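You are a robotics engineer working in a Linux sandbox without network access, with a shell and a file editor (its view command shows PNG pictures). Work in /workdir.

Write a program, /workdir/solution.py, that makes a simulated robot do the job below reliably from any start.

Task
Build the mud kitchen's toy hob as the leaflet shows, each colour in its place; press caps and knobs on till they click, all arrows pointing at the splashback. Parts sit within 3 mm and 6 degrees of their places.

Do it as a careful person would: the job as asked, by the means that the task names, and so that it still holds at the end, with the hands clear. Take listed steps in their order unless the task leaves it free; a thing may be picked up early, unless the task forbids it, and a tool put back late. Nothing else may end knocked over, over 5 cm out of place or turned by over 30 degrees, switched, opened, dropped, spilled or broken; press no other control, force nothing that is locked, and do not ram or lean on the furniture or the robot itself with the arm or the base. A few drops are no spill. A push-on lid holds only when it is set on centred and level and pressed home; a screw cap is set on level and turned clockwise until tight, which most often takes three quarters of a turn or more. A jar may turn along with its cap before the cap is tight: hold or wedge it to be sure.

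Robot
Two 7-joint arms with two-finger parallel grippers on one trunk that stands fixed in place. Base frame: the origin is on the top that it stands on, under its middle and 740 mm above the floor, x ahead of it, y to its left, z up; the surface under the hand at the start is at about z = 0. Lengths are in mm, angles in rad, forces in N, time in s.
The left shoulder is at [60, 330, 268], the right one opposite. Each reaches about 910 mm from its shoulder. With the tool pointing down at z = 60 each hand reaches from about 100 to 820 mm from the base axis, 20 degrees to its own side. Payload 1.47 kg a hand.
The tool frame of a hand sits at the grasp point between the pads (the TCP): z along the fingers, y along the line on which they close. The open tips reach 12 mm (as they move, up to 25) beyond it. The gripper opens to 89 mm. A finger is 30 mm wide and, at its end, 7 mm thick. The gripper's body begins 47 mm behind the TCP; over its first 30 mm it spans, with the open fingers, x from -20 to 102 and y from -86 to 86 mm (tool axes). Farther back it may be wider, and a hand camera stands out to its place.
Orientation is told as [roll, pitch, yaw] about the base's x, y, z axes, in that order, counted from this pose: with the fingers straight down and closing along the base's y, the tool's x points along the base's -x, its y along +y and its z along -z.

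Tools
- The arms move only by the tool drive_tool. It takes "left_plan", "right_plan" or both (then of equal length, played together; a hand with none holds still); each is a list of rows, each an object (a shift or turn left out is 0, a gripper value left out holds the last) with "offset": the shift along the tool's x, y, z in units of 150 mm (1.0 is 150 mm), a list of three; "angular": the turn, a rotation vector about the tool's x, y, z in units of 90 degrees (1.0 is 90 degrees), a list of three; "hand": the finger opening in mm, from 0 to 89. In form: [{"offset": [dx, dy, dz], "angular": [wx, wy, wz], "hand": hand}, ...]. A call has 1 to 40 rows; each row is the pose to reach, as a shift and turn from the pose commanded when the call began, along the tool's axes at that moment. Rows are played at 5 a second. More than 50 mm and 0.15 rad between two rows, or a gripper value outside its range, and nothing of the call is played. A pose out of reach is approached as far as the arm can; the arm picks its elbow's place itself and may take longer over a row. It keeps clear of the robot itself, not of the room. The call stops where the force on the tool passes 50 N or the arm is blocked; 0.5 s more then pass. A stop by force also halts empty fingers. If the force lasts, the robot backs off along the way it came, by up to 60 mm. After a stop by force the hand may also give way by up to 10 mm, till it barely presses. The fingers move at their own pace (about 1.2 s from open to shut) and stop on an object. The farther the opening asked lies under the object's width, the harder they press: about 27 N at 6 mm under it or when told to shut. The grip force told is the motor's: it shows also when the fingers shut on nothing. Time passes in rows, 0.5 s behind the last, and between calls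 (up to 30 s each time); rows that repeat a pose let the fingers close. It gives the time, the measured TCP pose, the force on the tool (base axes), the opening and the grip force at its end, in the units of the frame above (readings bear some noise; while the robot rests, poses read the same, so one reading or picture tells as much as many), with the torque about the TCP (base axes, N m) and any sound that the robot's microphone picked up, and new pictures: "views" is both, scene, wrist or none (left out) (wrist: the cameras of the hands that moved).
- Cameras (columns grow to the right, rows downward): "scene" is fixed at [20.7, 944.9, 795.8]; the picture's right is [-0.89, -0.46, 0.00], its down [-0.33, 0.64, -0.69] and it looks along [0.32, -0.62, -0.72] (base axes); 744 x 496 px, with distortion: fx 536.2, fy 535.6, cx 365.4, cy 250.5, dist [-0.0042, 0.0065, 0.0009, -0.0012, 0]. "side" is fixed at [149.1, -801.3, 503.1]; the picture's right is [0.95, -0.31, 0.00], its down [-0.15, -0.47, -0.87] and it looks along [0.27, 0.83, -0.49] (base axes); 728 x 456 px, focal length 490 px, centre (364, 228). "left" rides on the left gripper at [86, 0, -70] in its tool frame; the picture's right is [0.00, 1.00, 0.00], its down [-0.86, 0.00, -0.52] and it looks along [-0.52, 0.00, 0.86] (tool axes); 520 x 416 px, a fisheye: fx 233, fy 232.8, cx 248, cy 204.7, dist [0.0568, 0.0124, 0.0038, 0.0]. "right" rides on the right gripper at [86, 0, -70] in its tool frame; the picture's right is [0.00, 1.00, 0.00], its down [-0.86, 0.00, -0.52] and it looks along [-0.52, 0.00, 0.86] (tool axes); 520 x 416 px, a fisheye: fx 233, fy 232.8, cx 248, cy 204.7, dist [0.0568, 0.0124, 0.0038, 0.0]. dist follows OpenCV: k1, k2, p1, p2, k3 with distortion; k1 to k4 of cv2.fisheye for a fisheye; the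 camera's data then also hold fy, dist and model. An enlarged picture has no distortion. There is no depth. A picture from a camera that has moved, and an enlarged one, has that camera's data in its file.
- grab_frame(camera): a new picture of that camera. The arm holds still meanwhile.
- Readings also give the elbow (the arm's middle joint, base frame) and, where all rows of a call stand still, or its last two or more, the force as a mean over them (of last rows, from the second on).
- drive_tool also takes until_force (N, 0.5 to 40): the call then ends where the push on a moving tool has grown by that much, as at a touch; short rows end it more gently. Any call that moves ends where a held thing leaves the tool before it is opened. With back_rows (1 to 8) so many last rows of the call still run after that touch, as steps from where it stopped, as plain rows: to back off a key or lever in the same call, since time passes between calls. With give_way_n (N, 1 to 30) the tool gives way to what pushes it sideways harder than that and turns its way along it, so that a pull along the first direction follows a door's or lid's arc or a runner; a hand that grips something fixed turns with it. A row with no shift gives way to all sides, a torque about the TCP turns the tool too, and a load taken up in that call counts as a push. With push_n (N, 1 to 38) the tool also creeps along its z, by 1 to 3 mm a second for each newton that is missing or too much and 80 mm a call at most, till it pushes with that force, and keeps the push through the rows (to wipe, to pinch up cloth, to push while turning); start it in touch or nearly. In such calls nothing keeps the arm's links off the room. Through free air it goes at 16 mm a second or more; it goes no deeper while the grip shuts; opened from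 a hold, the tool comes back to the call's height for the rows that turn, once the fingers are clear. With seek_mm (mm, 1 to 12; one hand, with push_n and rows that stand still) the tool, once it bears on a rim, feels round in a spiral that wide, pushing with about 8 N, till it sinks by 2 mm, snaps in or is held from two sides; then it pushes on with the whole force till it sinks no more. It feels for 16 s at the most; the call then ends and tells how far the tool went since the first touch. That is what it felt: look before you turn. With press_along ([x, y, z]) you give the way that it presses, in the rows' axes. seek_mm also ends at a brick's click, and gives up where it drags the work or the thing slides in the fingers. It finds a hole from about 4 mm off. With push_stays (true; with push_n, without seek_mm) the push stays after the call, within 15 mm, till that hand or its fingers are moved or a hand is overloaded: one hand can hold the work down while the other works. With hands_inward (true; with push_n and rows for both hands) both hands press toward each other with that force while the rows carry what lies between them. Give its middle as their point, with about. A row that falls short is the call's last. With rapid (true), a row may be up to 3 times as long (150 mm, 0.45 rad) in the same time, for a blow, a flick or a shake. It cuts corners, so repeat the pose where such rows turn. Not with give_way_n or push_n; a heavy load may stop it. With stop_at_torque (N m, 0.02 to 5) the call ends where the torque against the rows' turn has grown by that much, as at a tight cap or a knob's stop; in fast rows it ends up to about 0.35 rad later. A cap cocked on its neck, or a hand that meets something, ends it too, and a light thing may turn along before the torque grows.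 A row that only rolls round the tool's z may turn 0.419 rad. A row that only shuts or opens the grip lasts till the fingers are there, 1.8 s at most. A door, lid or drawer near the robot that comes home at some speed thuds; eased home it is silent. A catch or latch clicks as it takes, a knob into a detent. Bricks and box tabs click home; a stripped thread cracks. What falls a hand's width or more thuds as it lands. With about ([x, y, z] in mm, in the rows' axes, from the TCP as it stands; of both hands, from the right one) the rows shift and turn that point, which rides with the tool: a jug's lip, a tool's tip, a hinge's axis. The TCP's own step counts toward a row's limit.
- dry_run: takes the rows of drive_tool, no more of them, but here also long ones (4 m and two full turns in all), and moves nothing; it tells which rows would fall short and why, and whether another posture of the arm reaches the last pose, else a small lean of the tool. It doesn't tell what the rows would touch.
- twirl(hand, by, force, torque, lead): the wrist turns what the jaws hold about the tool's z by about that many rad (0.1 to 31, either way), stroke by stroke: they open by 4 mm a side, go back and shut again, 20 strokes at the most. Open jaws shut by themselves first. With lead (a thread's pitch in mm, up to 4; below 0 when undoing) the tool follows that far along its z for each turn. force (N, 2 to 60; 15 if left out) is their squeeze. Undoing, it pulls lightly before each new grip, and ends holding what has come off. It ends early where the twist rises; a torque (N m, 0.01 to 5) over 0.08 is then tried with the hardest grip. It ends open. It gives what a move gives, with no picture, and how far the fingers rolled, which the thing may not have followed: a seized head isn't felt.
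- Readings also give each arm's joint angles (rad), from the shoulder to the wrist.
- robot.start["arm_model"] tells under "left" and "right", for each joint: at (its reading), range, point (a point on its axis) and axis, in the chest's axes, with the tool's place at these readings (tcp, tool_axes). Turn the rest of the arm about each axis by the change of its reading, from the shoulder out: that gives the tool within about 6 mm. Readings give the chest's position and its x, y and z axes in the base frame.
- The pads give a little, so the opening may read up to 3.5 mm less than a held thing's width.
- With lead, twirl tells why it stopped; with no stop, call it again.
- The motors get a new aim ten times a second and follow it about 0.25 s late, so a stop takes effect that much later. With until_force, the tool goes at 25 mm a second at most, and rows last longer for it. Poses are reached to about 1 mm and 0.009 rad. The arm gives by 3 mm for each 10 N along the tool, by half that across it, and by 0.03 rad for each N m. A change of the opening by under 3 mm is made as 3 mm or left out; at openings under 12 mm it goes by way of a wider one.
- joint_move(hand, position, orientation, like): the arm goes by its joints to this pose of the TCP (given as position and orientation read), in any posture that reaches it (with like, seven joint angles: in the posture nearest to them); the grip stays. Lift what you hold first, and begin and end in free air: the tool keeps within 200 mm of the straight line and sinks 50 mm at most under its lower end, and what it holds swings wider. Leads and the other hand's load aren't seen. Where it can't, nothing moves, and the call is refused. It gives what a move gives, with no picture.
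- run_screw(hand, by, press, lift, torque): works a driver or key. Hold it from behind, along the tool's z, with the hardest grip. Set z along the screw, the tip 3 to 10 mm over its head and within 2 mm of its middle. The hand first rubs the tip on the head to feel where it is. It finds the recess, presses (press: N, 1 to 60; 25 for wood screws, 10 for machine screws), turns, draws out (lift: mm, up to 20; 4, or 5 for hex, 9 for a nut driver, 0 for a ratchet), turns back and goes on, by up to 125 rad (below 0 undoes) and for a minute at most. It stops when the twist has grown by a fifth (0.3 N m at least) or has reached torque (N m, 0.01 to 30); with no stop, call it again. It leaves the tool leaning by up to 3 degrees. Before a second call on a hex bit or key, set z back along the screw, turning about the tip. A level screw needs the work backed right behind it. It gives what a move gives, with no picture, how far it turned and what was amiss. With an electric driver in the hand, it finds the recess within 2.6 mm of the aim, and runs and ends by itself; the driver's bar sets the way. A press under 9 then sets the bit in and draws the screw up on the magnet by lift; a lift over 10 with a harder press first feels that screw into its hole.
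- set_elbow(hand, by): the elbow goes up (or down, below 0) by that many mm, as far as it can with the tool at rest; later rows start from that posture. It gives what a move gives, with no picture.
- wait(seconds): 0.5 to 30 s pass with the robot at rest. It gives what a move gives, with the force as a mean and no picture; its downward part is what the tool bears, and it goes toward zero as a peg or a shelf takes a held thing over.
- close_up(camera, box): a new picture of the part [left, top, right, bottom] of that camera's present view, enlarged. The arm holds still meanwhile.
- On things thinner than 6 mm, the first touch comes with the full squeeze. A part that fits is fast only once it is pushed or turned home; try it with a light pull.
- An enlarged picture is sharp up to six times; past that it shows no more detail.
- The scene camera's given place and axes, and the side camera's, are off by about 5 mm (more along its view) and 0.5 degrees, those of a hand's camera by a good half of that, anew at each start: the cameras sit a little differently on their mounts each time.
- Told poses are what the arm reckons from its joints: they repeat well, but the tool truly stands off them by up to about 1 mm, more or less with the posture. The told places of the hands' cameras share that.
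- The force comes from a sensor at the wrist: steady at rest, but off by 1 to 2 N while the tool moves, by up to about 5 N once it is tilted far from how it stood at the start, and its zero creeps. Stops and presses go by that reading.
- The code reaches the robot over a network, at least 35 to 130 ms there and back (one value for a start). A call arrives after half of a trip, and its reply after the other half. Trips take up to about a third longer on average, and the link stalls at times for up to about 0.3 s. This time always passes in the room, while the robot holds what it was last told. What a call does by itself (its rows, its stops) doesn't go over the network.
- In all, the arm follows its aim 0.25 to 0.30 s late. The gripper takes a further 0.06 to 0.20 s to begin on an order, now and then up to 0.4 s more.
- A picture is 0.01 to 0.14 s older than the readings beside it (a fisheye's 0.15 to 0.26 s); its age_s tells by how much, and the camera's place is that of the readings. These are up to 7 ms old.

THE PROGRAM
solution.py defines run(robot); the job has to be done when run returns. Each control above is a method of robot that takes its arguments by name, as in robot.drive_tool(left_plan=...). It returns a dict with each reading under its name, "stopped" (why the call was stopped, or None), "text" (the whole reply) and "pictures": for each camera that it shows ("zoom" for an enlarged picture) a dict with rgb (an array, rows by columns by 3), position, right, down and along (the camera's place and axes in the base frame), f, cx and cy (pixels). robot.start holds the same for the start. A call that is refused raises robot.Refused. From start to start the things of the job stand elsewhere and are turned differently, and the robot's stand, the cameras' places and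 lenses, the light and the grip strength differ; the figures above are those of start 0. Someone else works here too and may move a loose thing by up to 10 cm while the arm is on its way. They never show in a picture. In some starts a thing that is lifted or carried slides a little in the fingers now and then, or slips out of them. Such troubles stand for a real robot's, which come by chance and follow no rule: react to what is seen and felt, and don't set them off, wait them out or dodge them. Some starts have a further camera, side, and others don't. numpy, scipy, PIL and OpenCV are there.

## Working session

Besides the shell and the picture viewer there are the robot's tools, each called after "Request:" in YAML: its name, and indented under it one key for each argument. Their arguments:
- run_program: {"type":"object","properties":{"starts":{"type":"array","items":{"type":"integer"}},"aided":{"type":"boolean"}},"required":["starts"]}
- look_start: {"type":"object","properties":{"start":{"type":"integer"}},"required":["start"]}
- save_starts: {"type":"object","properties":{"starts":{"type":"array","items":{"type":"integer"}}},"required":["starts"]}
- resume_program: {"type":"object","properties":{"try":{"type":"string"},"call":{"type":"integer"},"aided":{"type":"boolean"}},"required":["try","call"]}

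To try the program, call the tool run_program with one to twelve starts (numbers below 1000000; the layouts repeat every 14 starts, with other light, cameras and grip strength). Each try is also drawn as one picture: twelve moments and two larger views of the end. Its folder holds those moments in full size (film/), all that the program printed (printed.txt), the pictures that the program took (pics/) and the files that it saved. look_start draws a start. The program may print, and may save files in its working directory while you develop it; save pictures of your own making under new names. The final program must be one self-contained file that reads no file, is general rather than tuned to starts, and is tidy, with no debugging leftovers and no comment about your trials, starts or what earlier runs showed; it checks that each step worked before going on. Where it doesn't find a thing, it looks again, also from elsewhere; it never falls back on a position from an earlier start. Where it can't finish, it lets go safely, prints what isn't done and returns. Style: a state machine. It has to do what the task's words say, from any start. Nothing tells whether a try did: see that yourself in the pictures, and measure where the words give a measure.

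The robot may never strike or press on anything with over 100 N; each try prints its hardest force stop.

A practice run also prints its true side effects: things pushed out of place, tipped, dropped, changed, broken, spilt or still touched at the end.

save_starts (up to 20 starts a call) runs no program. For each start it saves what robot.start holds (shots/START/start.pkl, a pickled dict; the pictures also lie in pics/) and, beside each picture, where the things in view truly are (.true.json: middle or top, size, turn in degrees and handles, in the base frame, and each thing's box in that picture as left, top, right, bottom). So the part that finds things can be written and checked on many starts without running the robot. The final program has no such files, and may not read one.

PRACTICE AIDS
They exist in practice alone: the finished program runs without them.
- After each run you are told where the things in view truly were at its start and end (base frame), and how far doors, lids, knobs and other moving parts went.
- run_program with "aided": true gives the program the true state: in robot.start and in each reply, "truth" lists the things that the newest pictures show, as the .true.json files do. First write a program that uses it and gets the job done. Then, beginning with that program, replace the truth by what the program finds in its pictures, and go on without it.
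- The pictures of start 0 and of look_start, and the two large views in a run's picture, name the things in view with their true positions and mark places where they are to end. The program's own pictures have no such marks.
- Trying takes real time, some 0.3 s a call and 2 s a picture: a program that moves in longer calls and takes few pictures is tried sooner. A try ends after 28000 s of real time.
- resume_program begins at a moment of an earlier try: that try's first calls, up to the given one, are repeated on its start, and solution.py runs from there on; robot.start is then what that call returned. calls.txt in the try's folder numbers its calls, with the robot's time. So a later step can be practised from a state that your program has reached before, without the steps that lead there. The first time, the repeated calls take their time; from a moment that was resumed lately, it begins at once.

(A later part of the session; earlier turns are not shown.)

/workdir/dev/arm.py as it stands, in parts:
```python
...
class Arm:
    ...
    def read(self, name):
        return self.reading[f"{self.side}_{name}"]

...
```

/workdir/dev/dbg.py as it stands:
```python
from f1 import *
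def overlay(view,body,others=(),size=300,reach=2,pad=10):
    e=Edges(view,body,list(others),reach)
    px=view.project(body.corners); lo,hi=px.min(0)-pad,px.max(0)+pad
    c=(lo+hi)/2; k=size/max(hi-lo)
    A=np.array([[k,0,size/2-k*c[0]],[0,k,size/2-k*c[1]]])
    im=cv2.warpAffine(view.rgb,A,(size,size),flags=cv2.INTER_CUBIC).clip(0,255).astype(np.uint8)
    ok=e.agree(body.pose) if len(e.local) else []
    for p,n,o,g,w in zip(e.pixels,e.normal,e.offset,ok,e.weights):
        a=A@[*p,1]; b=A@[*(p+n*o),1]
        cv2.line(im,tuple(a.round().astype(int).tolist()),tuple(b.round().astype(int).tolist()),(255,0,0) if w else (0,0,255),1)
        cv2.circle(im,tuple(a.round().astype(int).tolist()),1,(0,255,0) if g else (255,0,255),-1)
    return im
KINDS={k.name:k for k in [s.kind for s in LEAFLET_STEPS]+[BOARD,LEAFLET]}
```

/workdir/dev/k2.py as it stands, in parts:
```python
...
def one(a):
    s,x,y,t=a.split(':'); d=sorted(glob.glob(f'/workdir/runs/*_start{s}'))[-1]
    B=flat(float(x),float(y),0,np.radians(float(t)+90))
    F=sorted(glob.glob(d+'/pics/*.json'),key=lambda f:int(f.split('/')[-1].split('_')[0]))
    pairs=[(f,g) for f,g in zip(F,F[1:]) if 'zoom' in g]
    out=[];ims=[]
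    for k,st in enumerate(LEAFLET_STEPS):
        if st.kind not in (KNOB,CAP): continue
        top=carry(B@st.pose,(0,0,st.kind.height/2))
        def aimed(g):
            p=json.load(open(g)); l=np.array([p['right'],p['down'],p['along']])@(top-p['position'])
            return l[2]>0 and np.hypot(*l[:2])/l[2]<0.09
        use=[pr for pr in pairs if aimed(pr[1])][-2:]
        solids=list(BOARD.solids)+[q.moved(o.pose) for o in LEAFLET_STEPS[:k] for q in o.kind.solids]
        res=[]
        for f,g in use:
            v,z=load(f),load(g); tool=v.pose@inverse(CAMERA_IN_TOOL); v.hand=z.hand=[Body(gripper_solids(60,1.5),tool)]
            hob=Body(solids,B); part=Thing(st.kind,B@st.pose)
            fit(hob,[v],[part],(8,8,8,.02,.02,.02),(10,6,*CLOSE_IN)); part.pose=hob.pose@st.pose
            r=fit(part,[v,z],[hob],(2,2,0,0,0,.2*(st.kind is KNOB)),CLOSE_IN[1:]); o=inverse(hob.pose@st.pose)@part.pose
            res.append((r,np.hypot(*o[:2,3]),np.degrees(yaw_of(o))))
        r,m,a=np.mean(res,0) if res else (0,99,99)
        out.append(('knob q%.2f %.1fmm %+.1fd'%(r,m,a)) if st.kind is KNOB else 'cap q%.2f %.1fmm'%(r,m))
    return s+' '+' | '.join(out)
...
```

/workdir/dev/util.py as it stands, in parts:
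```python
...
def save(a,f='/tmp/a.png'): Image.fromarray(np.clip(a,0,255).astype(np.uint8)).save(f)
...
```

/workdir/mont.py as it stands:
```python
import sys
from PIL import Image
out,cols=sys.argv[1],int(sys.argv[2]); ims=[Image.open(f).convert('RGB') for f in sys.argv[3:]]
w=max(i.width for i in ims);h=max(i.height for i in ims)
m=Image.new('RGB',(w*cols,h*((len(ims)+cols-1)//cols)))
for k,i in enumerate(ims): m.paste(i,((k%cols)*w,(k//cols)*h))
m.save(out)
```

Request:
run_program:
  starts: [3017,3018,3019,3020,3021,3022,3023]

```text
start 3017: the program ran to its end; ended at 1047 s after 736 calls; force stops 0; side effects: none; picture: runs/045_start3017/film.png
truly, at the start (base frame, mm): toy hob board middle [410.0, -259.0, 33.0], turned -87.0 degrees; red burner ring middle [507.0, -489.0, 7.0], turned -91.0 degrees; blue burner ring middle [196.0, -214.0, 7.0], turned 177.0 degrees; yellow burner ring middle [512.0, -32.0, 7.0], turned -95.0 degrees; green burner ring middle [374.0, -485.0, 7.0], turned -75.0 degrees; black pan support middle [445.0, 85.0, 24.0], turned -94.0 degrees; black pan support middle [483.0, -601.0, 24.0], turned -85.0 degrees; white knob panel middle [473.0, 190.0, 6.0], turned 180.0 degrees; red knob collar middle [149.0, -557.0, 4.0], turned 77.0 degrees; blue knob collar middle [281.0, 216.0, 4.0], turned 129.0 degrees; yellow knob collar middle [251.0, 142.0, 4.0], turned 90.0 degrees; green knob collar middle [151.0, -406.0, 4.0], turned -168.0 degrees; teal splashback middle [464.0, -706.0, 41.0], turned -4.0 degrees; black burner cap middle [109.0, -105.0, 7.0], turned 37.0 degrees; black burner cap middle [136.0, -468.0, 7.0], turned 93.0 degrees; black burner cap middle [227.0, -475.0, 7.0], turned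 -116.0 degrees
truly, at the end (base frame, mm): toy hob board middle [409.0, -260.0, 33.0], turned -87.0 degrees; red burner ring middle [374.0, -183.0, 41.0], turned 1.0 degrees; blue burner ring middle [466.0, -178.0, 41.0], turned 149.0 degrees; yellow burner ring middle [475.0, -334.0, 41.0], turned -164.0 degrees; green burner ring middle [383.0, -340.0, 41.0], turned 11.0 degrees; black pan support middle [420.0, -181.0, 49.0], turned -87.0 degrees; black pan support middle [429.0, -337.0, 49.0], turned 93.0 degrees; white knob panel middle [296.0, -266.0, 40.0], turned -87.0 degrees; red knob collar middle [291.0, -158.0, 50.0], turned 148.0 degrees; blue knob collar middle [295.0, -230.0, 50.0], turned 64.0 degrees; yellow knob collar middle [299.0, -302.0, 50.0], turned 24.0 degrees; green knob collar middle [302.0, -374.0, 50.0], turned -128.0 degrees; teal splashback middle [538.0, -253.0, 55.0], turned 93.0 degrees; black burner cap middle [374.0, -184.0, 54.0], turned -29.0 degrees; black burner cap middle [383.0, -339.0, 54.0], turned 169.0 degrees; black burner cap middle [475.0, -334.0, 56.0], turned -74.0 degrees
green ring: the fingers didn't get round it
green ring: not where it was seen
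The hob is built.

start 3018: the program ran to its end; ended at 987 s after 695 calls; force stops 0; side effects: none; picture: runs/045_start3018/film.png
truly, at the start (base frame, mm): toy hob board middle [421.0, 232.0, 33.0], turned -92.0 degrees; red burner ring middle [496.0, 21.0, 7.0], turned -2.0 degrees; blue burner ring middle [425.0, 465.0, 7.0], turned -8.0 degrees; yellow burner ring middle [568.0, 462.0, 7.0], turned 13.0 degrees; green burner ring middle [401.0, 19.0, 7.0], turned -85.0 degrees; black pan support middle [500.0, 584.0, 24.0], turned -91.0 degrees; black pan support middle [450.0, -85.0, 24.0], turned -89.0 degrees; white knob panel middle [437.0, 722.0, 6.0], turned -168.0 degrees; red knob collar middle [202.0, 141.0, 4.0], turned 148.0 degrees; blue knob collar middle [92.0, 608.0, 4.0], turned 42.0 degrees; yellow knob collar middle [207.0, 320.0, 4.0], turned -2.0 degrees; green knob collar middle [234.0, -165.0, 4.0], turned 9.0 degrees; teal splashback middle [499.0, -192.0, 41.0], turned -3.0 degrees; black burner cap middle [104.0, 438.0, 7.0], turned 112.0 degrees; black burner cap middle [263.0, 3.0, 7.0], turned 68.0 degrees; black burner cap middle [331.0, 11.0, 7.0], turned 80.0 degrees
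truly, at the end (base frame, mm): toy hob board middle [385.0, 237.0, 33.0], turned -93.0 degrees; red burner ring middle [358.0, 317.0, 41.0], turned 75.0 degrees; blue burner ring middle [450.0, 312.0, 41.0], turned -58.0 degrees; yellow burner ring middle [444.0, 156.0, 41.0], turned -86.0 degrees; green burner ring middle [352.0, 160.0, 41.0], turned -61.0 degrees; black pan support middle [404.0, 315.0, 49.0], turned -92.0 degrees; black pan support middle [398.0, 158.0, 49.0], turned 87.0 degrees; white knob panel middle [273.0, 243.0, 40.0], turned -93.0 degrees; red knob collar middle [278.0, 350.0, 50.0], turned 143.0 degrees; blue knob collar middle [275.0, 278.0, 50.0], turned -46.0 degrees; yellow knob collar middle [271.0, 206.0, 50.0], turned -23.0 degrees; green knob collar middle [268.0, 135.0, 50.0], turned -41.0 degrees; teal splashback middle [514.0, 231.0, 55.0], turned 87.0 degrees; black burner cap middle [358.0, 316.0, 56.0], turned 46.0 degrees; black burner cap middle [351.0, 160.0, 54.0], turned 97.0 degrees; black burner cap middle [443.0, 156.0, 54.0], turned 84.0 degrees
red ring: the board isn't where it was seen
The hob is built.

start 3019: the program ran to its end; ended at 1189 s after 774 calls; force stops 0; side effects: none; picture: runs/045_start3019/film.png
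truly, at the start (base frame, mm): toy hob board middle [372.0, 56.0, 33.0], turned -90.0 degrees; red burner ring middle [476.0, -163.0, 7.0], turned -93.0 degrees; blue burner ring middle [420.0, 287.0, 7.0], turned -110.0 degrees; yellow burner ring middle [532.0, 286.0, 7.0], turned -85.0 degrees; green burner ring middle [364.0, -164.0, 7.0], turned 146.0 degrees; black pan support middle [498.0, 399.0, 24.0], turned -91.0 degrees; black pan support middle [539.0, -287.0, 24.0], turned -92.0 degrees; white knob panel middle [328.0, 534.0, 6.0], turned -11.0 degrees; red knob collar middle [451.0, -509.0, 4.0], turned 113.0 degrees; blue knob collar middle [183.0, 170.0, 4.0], turned 60.0 degrees; yellow knob collar middle [106.0, 196.0, 4.0], turned -91.0 degrees; green knob collar middle [181.0, -356.0, 4.0], turned 147.0 degrees; teal splashback middle [380.0, -402.0, 41.0], turned 2.0 degrees; black burner cap middle [243.0, 264.0, 7.0], turned -101.0 degrees; black burner cap middle [146.0, -106.0, 7.0], turned 25.0 degrees; black burner cap middle [285.0, -165.0, 7.0], turned 175.0 degrees
truly, at the end (base frame, mm): toy hob board middle [372.0, 56.0, 33.0], turned -90.0 degrees; red burner ring middle [342.0, 134.0, 41.0], turned -59.0 degrees; blue burner ring middle [434.0, 133.0, 41.0], turned 165.0 degrees; yellow burner ring middle [434.0, -22.0, 41.0], turned 155.0 degrees; green burner ring middle [342.0, -22.0, 41.0], turned 146.0 degrees; black pan support middle [388.0, 133.0, 49.0], turned 90.0 degrees; black pan support middle [388.0, -22.0, 49.0], turned -90.0 degrees; white knob panel middle [260.0, 56.0, 40.0], turned -90.0 degrees; red knob collar middle [260.0, 164.0, 50.0], turned 137.0 degrees; blue knob collar middle [260.0, 92.0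, 50.0], turned 61.0 degrees; yellow knob collar middle [260.0, 20.0, 50.0], turned -37.0 degrees; green knob collar middle [259.0, -52.0, 50.0], turned 159.0 degrees; teal splashback middle [502.0, 56.0, 55.0], turned 90.0 degrees; black burner cap middle [341.0, 134.0, 54.0], turned -62.0 degrees; black burner cap middle [341.0, -22.0, 54.0], turned 7.0 degrees; black burner cap middle [433.0, -22.0, 54.0], turned -158.0 degrees
knob: the fingers didn't get round it
knob: not where it was seen
The hob is built.

start 3020: the program ran to its end; ended at 988 s after 707 calls; force stops 0; side effects: none; picture: runs/045_start3020/film.png
truly, at the start (base frame, mm): toy hob board middle [385.0, 200.0, 33.0], turned -90.0 degrees; red burner ring middle [531.0, -13.0, 7.0], turned -31.0 degrees; blue burner ring middle [469.0, 402.0, 7.0], turned -84.0 degrees; yellow burner ring middle [559.0, 411.0, 7.0], turned -76.0 degrees; green burner ring middle [414.0, -17.0, 7.0], turned -91.0 degrees; black pan support middle [489.0, 539.0, 24.0], turned -89.0 degrees; black pan support middle [470.0, -126.0, 24.0], turned -89.0 degrees; white knob panel middle [363.0, 656.0, 6.0], turned 3.0 degrees; red knob collar middle [170.0, -201.0, 4.0], turned -131.0 degrees; blue knob collar middle [298.0, 749.0, 4.0], turned 156.0 degrees; yellow knob collar middle [73.0, 233.0, 4.0], turned 178.0 degrees; green knob collar middle [249.0, -86.0, 4.0], turned -108.0 degrees; teal splashback middle [396.0, -234.0, 41.0], turned 0.0 degrees; black burner cap middle [144.0, 414.0, 7.0], turned -76.0 degrees; black burner cap middle [87.0, 75.0, 7.0], turned 130.0 degrees; black burner cap middle [338.0, -17.0, 7.0], turned -69.0 degrees
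truly, at the end (base frame, mm): toy hob board middle [385.0, 199.0, 33.0], turned -90.0 degrees; red burner ring middle [354.0, 277.0, 41.0], turned 36.0 degrees; blue burner ring middle [446.0, 277.0, 41.0], turned 172.0 degrees; yellow burner ring middle [447.0, 121.0, 41.0], turned -155.0 degrees; green burner ring middle [354.0, 121.0, 41.0], turned -47.0 degrees; black pan support middle [400.0, 277.0, 49.0], turned 90.0 degrees; black pan support middle [401.0, 121.0, 49.0], turned -90.0 degrees; white knob panel middle [272.0, 199.0, 40.0], turned -90.0 degrees; red knob collar middle [272.0, 307.0, 50.0], turned -173.0 degrees; blue knob collar middle [272.0, 235.0, 50.0], turned 92.0 degrees; yellow knob collar middle [272.0, 162.0, 50.0], turned -103.0 degrees; green knob collar middle [273.0, 91.0, 50.0], turned -44.0 degrees; teal splashback middle [514.0, 199.0, 55.0], turned -90.0 degrees; black burner cap middle [353.0, 277.0, 56.0], turned -127.0 degrees; black burner cap middle [354.0, 121.0, 56.0], turned 86.0 degrees; black burner cap middle [446.0, 121.0, 54.0], turned -40.0 degrees
The hob is built.

start 3021: the program ran to its end; ended at 1376 s after 928 calls; force stops 0; side effects: none; picture: runs/045_start3021/film.png
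truly, at the start (base frame, mm): toy hob board middle [399.0, 241.0, 33.0], turned -92.0 degrees; red burner ring middle [522.0, 17.0, 7.0], turned -104.0 degrees; blue burner ring middle [408.0, 476.0, 7.0], turned -87.0 degrees; yellow burner ring middle [583.0, 459.0, 7.0], turned -78.0 degrees; green burner ring middle [424.0, 20.0, 7.0], turned 133.0 degrees; black pan support middle [496.0, 585.0, 24.0], turned -84.0 degrees; black pan support middle [474.0, -100.0, 24.0], turned -91.0 degrees; white knob panel middle [447.0, 715.0, 6.0], turned -175.0 degrees; red knob collar middle [282.0, -310.0, 4.0], turned 126.0 degrees; blue knob collar middle [271.0, 620.0, 4.0], turned -41.0 degrees; yellow knob collar middle [99.0, 579.0, 4.0], turned -135.0 degrees; green knob collar middle [53.0, 100.0, 4.0], turned -144.0 degrees; teal splashback middle [324.0, -204.0, 41.0], turned -10.0 degrees; black burner cap middle [168.0, 409.0, 7.0], turned -93.0 degrees; black burner cap middle [149.0, 128.0, 7.0], turned 46.0 degrees; black burner cap middle [332.0, 40.0, 7.0], turned -96.0 degrees
truly, at the end (base frame, mm): toy hob board middle [400.0, 241.0, 33.0], turned -92.0 degrees; red burner ring middle [371.0, 320.0, 41.0], turned -38.0 degrees; blue burner ring middle [463.0, 317.0, 41.0], turned -145.0 degrees; yellow burner ring middle [459.0, 161.0, 41.0], turned -106.0 degrees; green burner ring middle [367.0, 164.0, 41.0], turned 163.0 degrees; black pan support middle [417.0, 319.0, 49.0], turned 89.0 degrees; black pan support middle [413.0, 163.0, 49.0], turned -92.0 degrees; white knob panel middle [287.0, 244.0, 40.0], turned 89.0 degrees; red knob collar middle [290.0, 352.0, 50.0], turned 75.0 degrees; blue knob collar middle [288.0, 280.0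, 50.0], turned -98.0 degrees; yellow knob collar middle [286.0, 208.0, 50.0], turned 145.0 degrees; green knob collar middle [284.0, 137.0, 50.0], turned 177.0 degrees; teal splashback middle [529.0, 238.0, 55.0], turned -92.0 degrees; black burner cap middle [371.0, 320.0, 54.0], turned -121.0 degrees; black burner cap middle [367.0, 164.0, 56.0], turned 83.0 degrees; black burner cap middle [459.0, 161.0, 54.0], turned -35.0 degrees
yellow ring: it slipped out of the fingers
cap: it slipped out of the fingers
cap: the fingers didn't get round it
cap: not where it was seen
red collar: it slipped out of the fingers
The hob is built.

start 3022: the program ran to its end; ended at 1086 s after 714 calls; force stops 0; side effects: none; picture: runs/045_start3022/film.png
truly, at the start (base frame, mm): toy hob board middle [411.0, 162.0, 33.0], turned -93.0 degrees; red burner ring middle [512.0, -69.0, 7.0], turned -119.0 degrees; blue burner ring middle [371.0, 400.0, 7.0], turned -102.0 degrees; yellow burner ring middle [510.0, 375.0, 7.0], turned -90.0 degrees; green burner ring middle [419.0, -67.0, 7.0], turned -70.0 degrees; black pan support middle [557.0, 496.0, 24.0], turned -80.0 degrees; black pan support middle [464.0, -188.0, 24.0], turned -89.0 degrees; white knob panel middle [403.0, 649.0, 6.0], turned -11.0 degrees; red knob collar middle [345.0, -366.0, 4.0], turned 33.0 degrees; blue knob collar middle [156.0, 504.0, 4.0], turned 89.0 degrees; yellow knob collar middle [185.0, 294.0, 4.0], turned -92.0 degrees; green knob collar middle [109.0, -110.0, 4.0], turned -175.0 degrees; teal splashback middle [505.0, -288.0, 41.0], turned 2.0 degrees; black burner cap middle [152.0, 406.0, 7.0], turned 122.0 degrees; black burner cap middle [73.0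, 79.0, 7.0], turned 145.0 degrees; black burner cap middle [333.0, -71.0, 7.0], turned 142.0 degrees
truly, at the end (base frame, mm): toy hob board middle [412.0, 161.0, 33.0], turned -92.0 degrees; red burner ring middle [385.0, 240.0, 41.0], turned -73.0 degrees; blue burner ring middle [477.0, 236.0, 41.0], turned -129.0 degrees; yellow burner ring middle [470.0, 81.0, 41.0], turned 164.0 degrees; green burner ring middle [377.0, 84.0, 41.0], turned -47.0 degrees; black pan support middle [431.0, 238.0, 49.0], turned 88.0 degrees; black pan support middle [424.0, 83.0, 49.0], turned -93.0 degrees; white knob panel middle [299.0, 166.0, 40.0], turned -93.0 degrees; red knob collar middle [304.0, 274.0, 50.0], turned 41.0 degrees; blue knob collar middle [301.0, 202.0, 50.0], turned 61.0 degrees; yellow knob collar middle [297.0, 130.0, 50.0], turned -128.0 degrees; green knob collar middle [295.0, 58.0, 50.0], turned 102.0 degrees; teal splashback middle [540.0, 155.0, 55.0], turned 88.0 degrees; black burner cap middle [384.0, 240.0, 54.0], turned 66.0 degrees; black burner cap middle [377.0, 84.0, 54.0], turned 111.0 degrees; black burner cap middle [469.0, 80.0, 54.0], turned 161.0 degrees
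The hob is built.

start 3023: the program ran to its end; ended at 964 s after 688 calls; force stops 0; side effects: none; picture: runs/045_start3023/film.png
truly, at the start (base frame, mm): toy hob board middle [385.0, 250.0, 33.0], turned -90.0 degrees; red burner ring middle [507.0, 14.0, 7.0], turned -58.0 degrees; blue burner ring middle [377.0, 740.0, 7.0], turned 85.0 degrees; yellow burner ring middle [577.0, 575.0, 7.0], turned 84.0 degrees; green burner ring middle [410.0, 3.0, 7.0], turned -95.0 degrees; black pan support middle [435.0, 569.0, 24.0], turned -89.0 degrees; black pan support middle [439.0, -111.0, 24.0], turned -86.0 degrees; white knob panel middle [181.0, 742.0, 6.0], turned 0.0 degrees; red knob collar middle [95.0, -176.0, 4.0], turned -178.0 degrees; blue knob collar middle [44.0, 516.0, 4.0], turned 154.0 degrees; yellow knob collar middle [158.0, 518.0, 4.0], turned 146.0 degrees; green knob collar middle [176.0, 82.0, 4.0], turned -12.0 degrees; teal splashback middle [469.0, -222.0, 41.0], turned 9.0 degrees; black burner cap middle [172.0, 286.0, 7.0], turned -171.0 degrees; black burner cap middle [111.0, -18.0, 7.0], turned -89.0 degrees; black burner cap middle [308.0, 33.0, 7.0], turned -86.0 degrees
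truly, at the end (base frame, mm): toy hob board middle [385.0, 249.0, 33.0], turned -90.0 degrees; red burner ring middle [354.0, 327.0, 41.0], turned 3.0 degrees; blue burner ring middle [447.0, 327.0, 41.0], turned 61.0 degrees; yellow burner ring middle [446.0, 172.0, 41.0], turned 52.0 degrees; green burner ring middle [355.0, 171.0, 41.0], turned -71.0 degrees; black pan support middle [401.0, 327.0, 49.0], turned 90.0 degrees; black pan support middle [400.0, 172.0, 49.0], turned -90.0 degrees; white knob panel middle [272.0, 249.0, 40.0], turned -90.0 degrees; red knob collar middle [271.0, 357.0, 50.0], turned 134.0 degrees; blue knob collar middle [272.0, 285.0, 50.0], turned 63.0 degrees; yellow knob collar middle [272.0, 213.0, 50.0], turned 75.0 degrees; green knob collar middle [273.0, 141.0, 50.0], turned 55.0 degrees; teal splashback middle [514.0, 249.0, 55.0], turned -90.0 degrees; black burner cap middle [354.0, 327.0, 54.0], turned -118.0 degrees; black burner cap middle [354.0, 171.0, 54.0], turned -76.0 degrees; black burner cap middle [446.0, 171.0, 54.0], turned -52.0 degrees
The hob is built.
```

```bash
cd /workdir/dev; python3 - <<'E'
s=open('k2.py').read()
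s=s.replace("            res.append((r,","            if r<0.6:\n                print('low',s,k,f.split('/')[-1],g.split('/')[-1],round(r,2),flush=True); Image.open(g[:-4]+'png').convert('RGB').resize((200,200)).save(f'/tmp/low_{s}_{k}_{g.split(\"/\")[-1][:3]}.png')\n            res.append((r,")
open('k2.py','w').write(s.replace('g.split("/")','g.split(chr(47))'))
E
rm -f /tmp/low_*; python3 k2.py 3010:398:143:-89 3011:343:-144:91 3012:391:-35:-89 3013:404:153:-90 3014:333:-10:-89 3015:356:208:-91 3016:381:-245:-88 | grep low; ls /workdir/runs/044_start3016/pics/*.png | wc -l; grep -c -E 'grab_frame|close_up' /workdir/runs/044_start3016/calls.txt; python3 ../mont.py /tmp/a.png 8 /tmp/low_*.png
```

```text
low 3010 4 092_left.json 093_zoom.json 0.15
low 3011 5 126_right.json 127_zoom.json 0.21
low 3011 5 244_right.json 245_zoom.json 0.02
low 3013 4 092_left.json 093_zoom.json 0.19
low 3012 19 621_right.json 622_zoom.json 0.07
low 3012 19 904_right.json 905_zoom.json 0.18
low 3014 6 160_left.json 161_zoom.json 0.15
low 3014 6 348_right.json 349_zoom.json 0.16
low 3015 16 527_left.json 528_zoom.json 0.12
low 3015 16 646_left.json 647_zoom.json 0.21
low 3016 7 186_right.json 187_zoom.json 0.26
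low 3016 7 387_right.json 388_zoom.json 0.04
low 3016 18 593_right.json 594_zoom.json 0.12
low 3016 18 728_right.json 729_zoom.json 0.19
242
238
```

View /tmp/a.png

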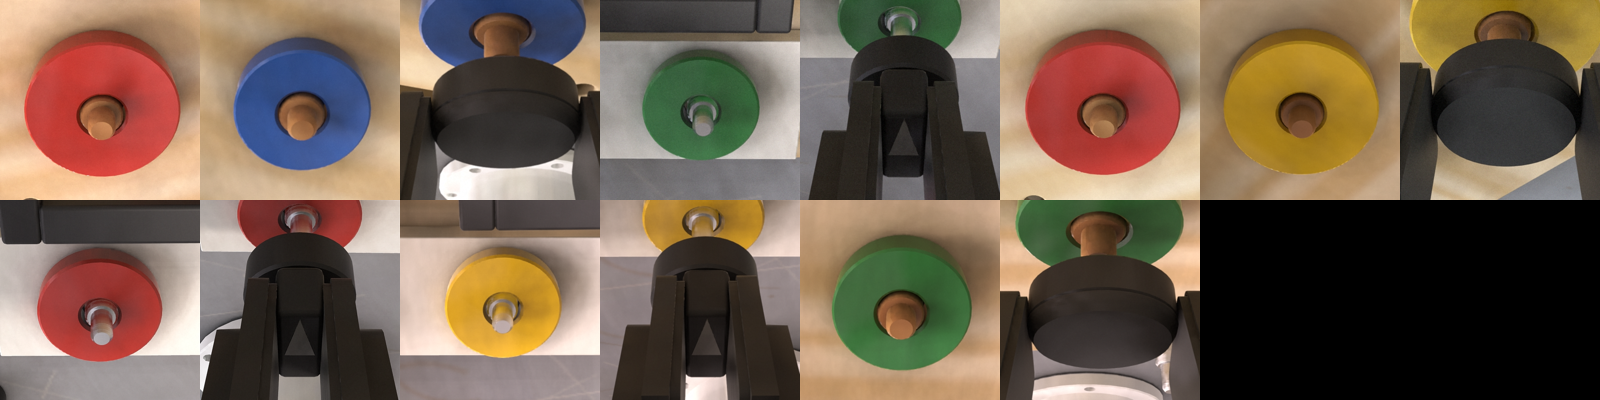

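```bash
cd /workdir/dev; sed -i 's|/l\[2\]<0.09|/l[2]<0.17|' k2.py; rm -f /tmp/low_*; A="3017:409:-260:-87 3018:385:237:-93 3019:372:56:-90 3020:385:199:-90 3021:400:241:-92 3022:412:161:-92 3023:385:249:-90"; python3 k2.py 3010:398:143:-89 3011:343:-144:91 3012:391:-35:-89 3013:404:153:-90 3014:333:-10:-89 3015:356:208:-91 3016:381:-245:-88 $A | sed 's/cap /c/g;s/knob /k/g;s/ | /|/g'; python3 k1.py $A >/dev/null; cmp ../solution.py ../final_v1.py && echo same; cmp ../solution.py ../runs/045_start3023/solution.py && echo same
```

```text
low 3011 5 126_right.json 127_zoom.json 0.21
low 3011 5 244_right.json 245_zoom.json 0.02
low 3016 7 186_right.json 187_zoom.json 0.26
low 3016 7 387_right.json 388_zoom.json 0.04
low 3018 4 099_left.json 100_zoom.json 0.17
low 3018 4 204_left.json 205_zoom.json 0.06
low 3020 4 127_left.json 128_zoom.json 0.17
low 3020 4 229_left.json 230_zoom.json 0.14
low 3022 4 093_left.json 094_zoom.json 0.14
low 3022 4 199_left.json 200_zoom.json 0.05
low 3023 4 094_left.json 095_zoom.json 0.14
low 3023 4 197_left.json 198_zoom.json 0.16
low 3023 7 733_left.json 734_zoom.json 0.31
low 3023 7 736_left.json 737_zoom.json 0.28
3010 cq0.93 0.8mm|cq0.94 0.4mm|cq0.96 0.5mm|cq0.91 0.4mm|kq0.95 0.7mm -0.3d|kq0.92 0.5mm -0.4d|kq0.91 0.5mm -0.1d|kq0.80 0.4mm +0.3d
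3011 cq0.88 0.5mm|cq0.11 4.1mm|cq0.97 0.6mm|cq0.74 0.5mm|kq0.94 0.3mm +0.5d|kq0.87 0.4mm +1.2d|kq0.87 0.2mm +0.7d|kq0.88 0.4mm -0.2d
3012 cq0.90 0.8mm|cq0.96 0.9mm|cq0.93 0.6mm|cq0.85 0.5mm|kq0.87 0.3mm -0.2d|kq0.83 0.2mm -1.7d|kq0.96 0.5mm -0.2d|kq0.88 0.7mm -0.1d
3013 cq0.92 0.9mm|cq0.94 0.6mm|cq0.95 0.8mm|cq0.87 0.6mm|kq0.94 0.2mm -0.2d|kq0.88 0.1mm -0.3d|kq0.92 0.1mm -0.1d|kq0.86 0.5mm -0.6d
3014 cq0.96 0.3mm|cq0.95 0.4mm|cq0.94 0.9mm|cq0.80 0.7mm|kq0.94 0.5mm +0.1d|kq0.92 1.2mm -0.2d|kq0.92 1.1mm +0.1d|kq0.82 0.4mm -0.4d
3015 cq0.94 0.6mm|cq0.95 0.7mm|cq0.94 0.7mm|cq0.88 0.7mm|kq0.95 0.7mm +0.0d|kq0.91 0.3mm +0.3d|kq0.92 0.4mm -0.2d|kq0.82 0.7mm -0.2d
3016 cq0.97 0.5mm|cq0.97 0.5mm|cq0.95 0.5mm|cq0.15 4.0mm|kq0.89 0.6mm -0.2d|kq0.93 0.4mm -0.2d|kq0.89 0.5mm -0.5d|kq0.84 1.1mm -0.1d
3017 cq0.97 0.7mm|cq0.96 0.8mm|cq0.96 0.8mm|cq0.91 0.9mm|kq0.96 0.7mm +0.2d|kq0.90 0.2mm +0.3d|kq0.91 0.5mm +0.1d|kq0.86 0.4mm +0.1d
3018 cq0.11 4.3mm|cq0.90 0.6mm|cq0.93 0.6mm|cq0.83 0.7mm|kq0.89 0.7mm -0.3d|kq0.91 0.6mm +0.2d|kq0.92 0.2mm +0.0d|kq0.77 1.0mm -0.2d
3019 cq0.94 0.8mm|cq0.96 0.5mm|cq0.95 0.7mm|cq0.82 0.6mm|kq0.96 0.5mm -0.2d|kq0.92 0.3mm -0.3d|kq0.97 0.7mm +0.2d|kq0.87 0.9mm +0.0d
3020 cq0.15 3.1mm|cq0.94 0.7mm|cq0.94 0.9mm|cq0.89 0.9mm|kq0.97 0.6mm +0.4d|kq0.90 0.2mm -0.1d|kq0.92 1.0mm -0.5d|kq0.87 0.7mm -0.0d
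3021 cq0.94 0.7mm|cq0.93 0.9mm|cq0.97 0.8mm|cq0.84 1.1mm|kq0.94 0.5mm +0.2d|kq0.89 0.6mm +0.3d|kq0.92 0.3mm -0.2d|kq0.85 0.9mm +0.0d
3022 cq0.10 4.6mm|cq0.92 0.7mm|cq0.93 0.5mm|cq0.69 0.8mm|kq0.90 0.8mm -0.1d|kq0.90 0.4mm -0.0d|kq0.92 0.5mm +0.4d|kq0.84 0.6mm -0.8d
3023 cq0.15 3.0mm|cq0.95 0.6mm|cq0.93 0.5mm|cq0.30 2.9mm|kq0.91 0.5mm +0.5d|kq0.91 0.4mm -0.6d|kq0.94 0.4mm +0.6d|kq0.90 0.6mm +0.3d
same
same
```

View /tmp/k.png

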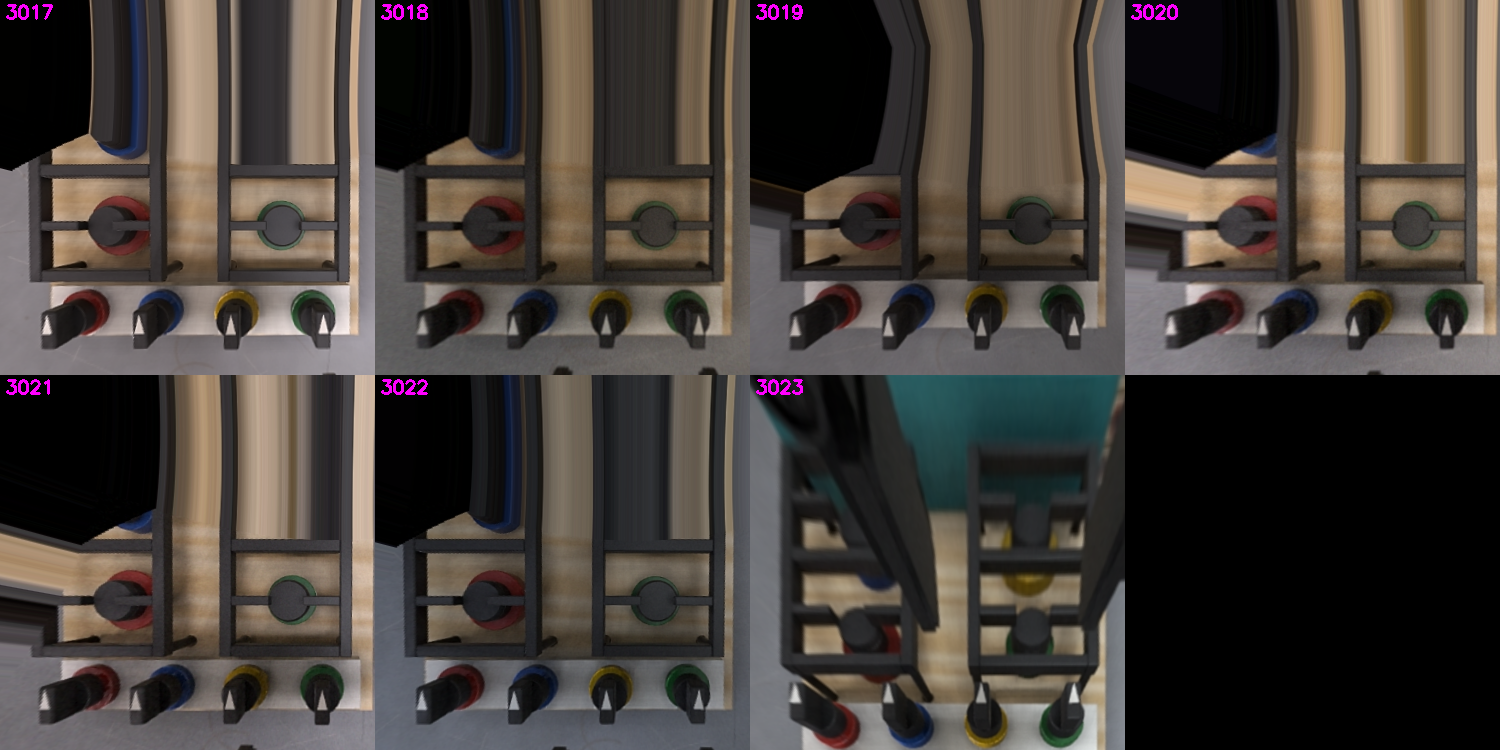

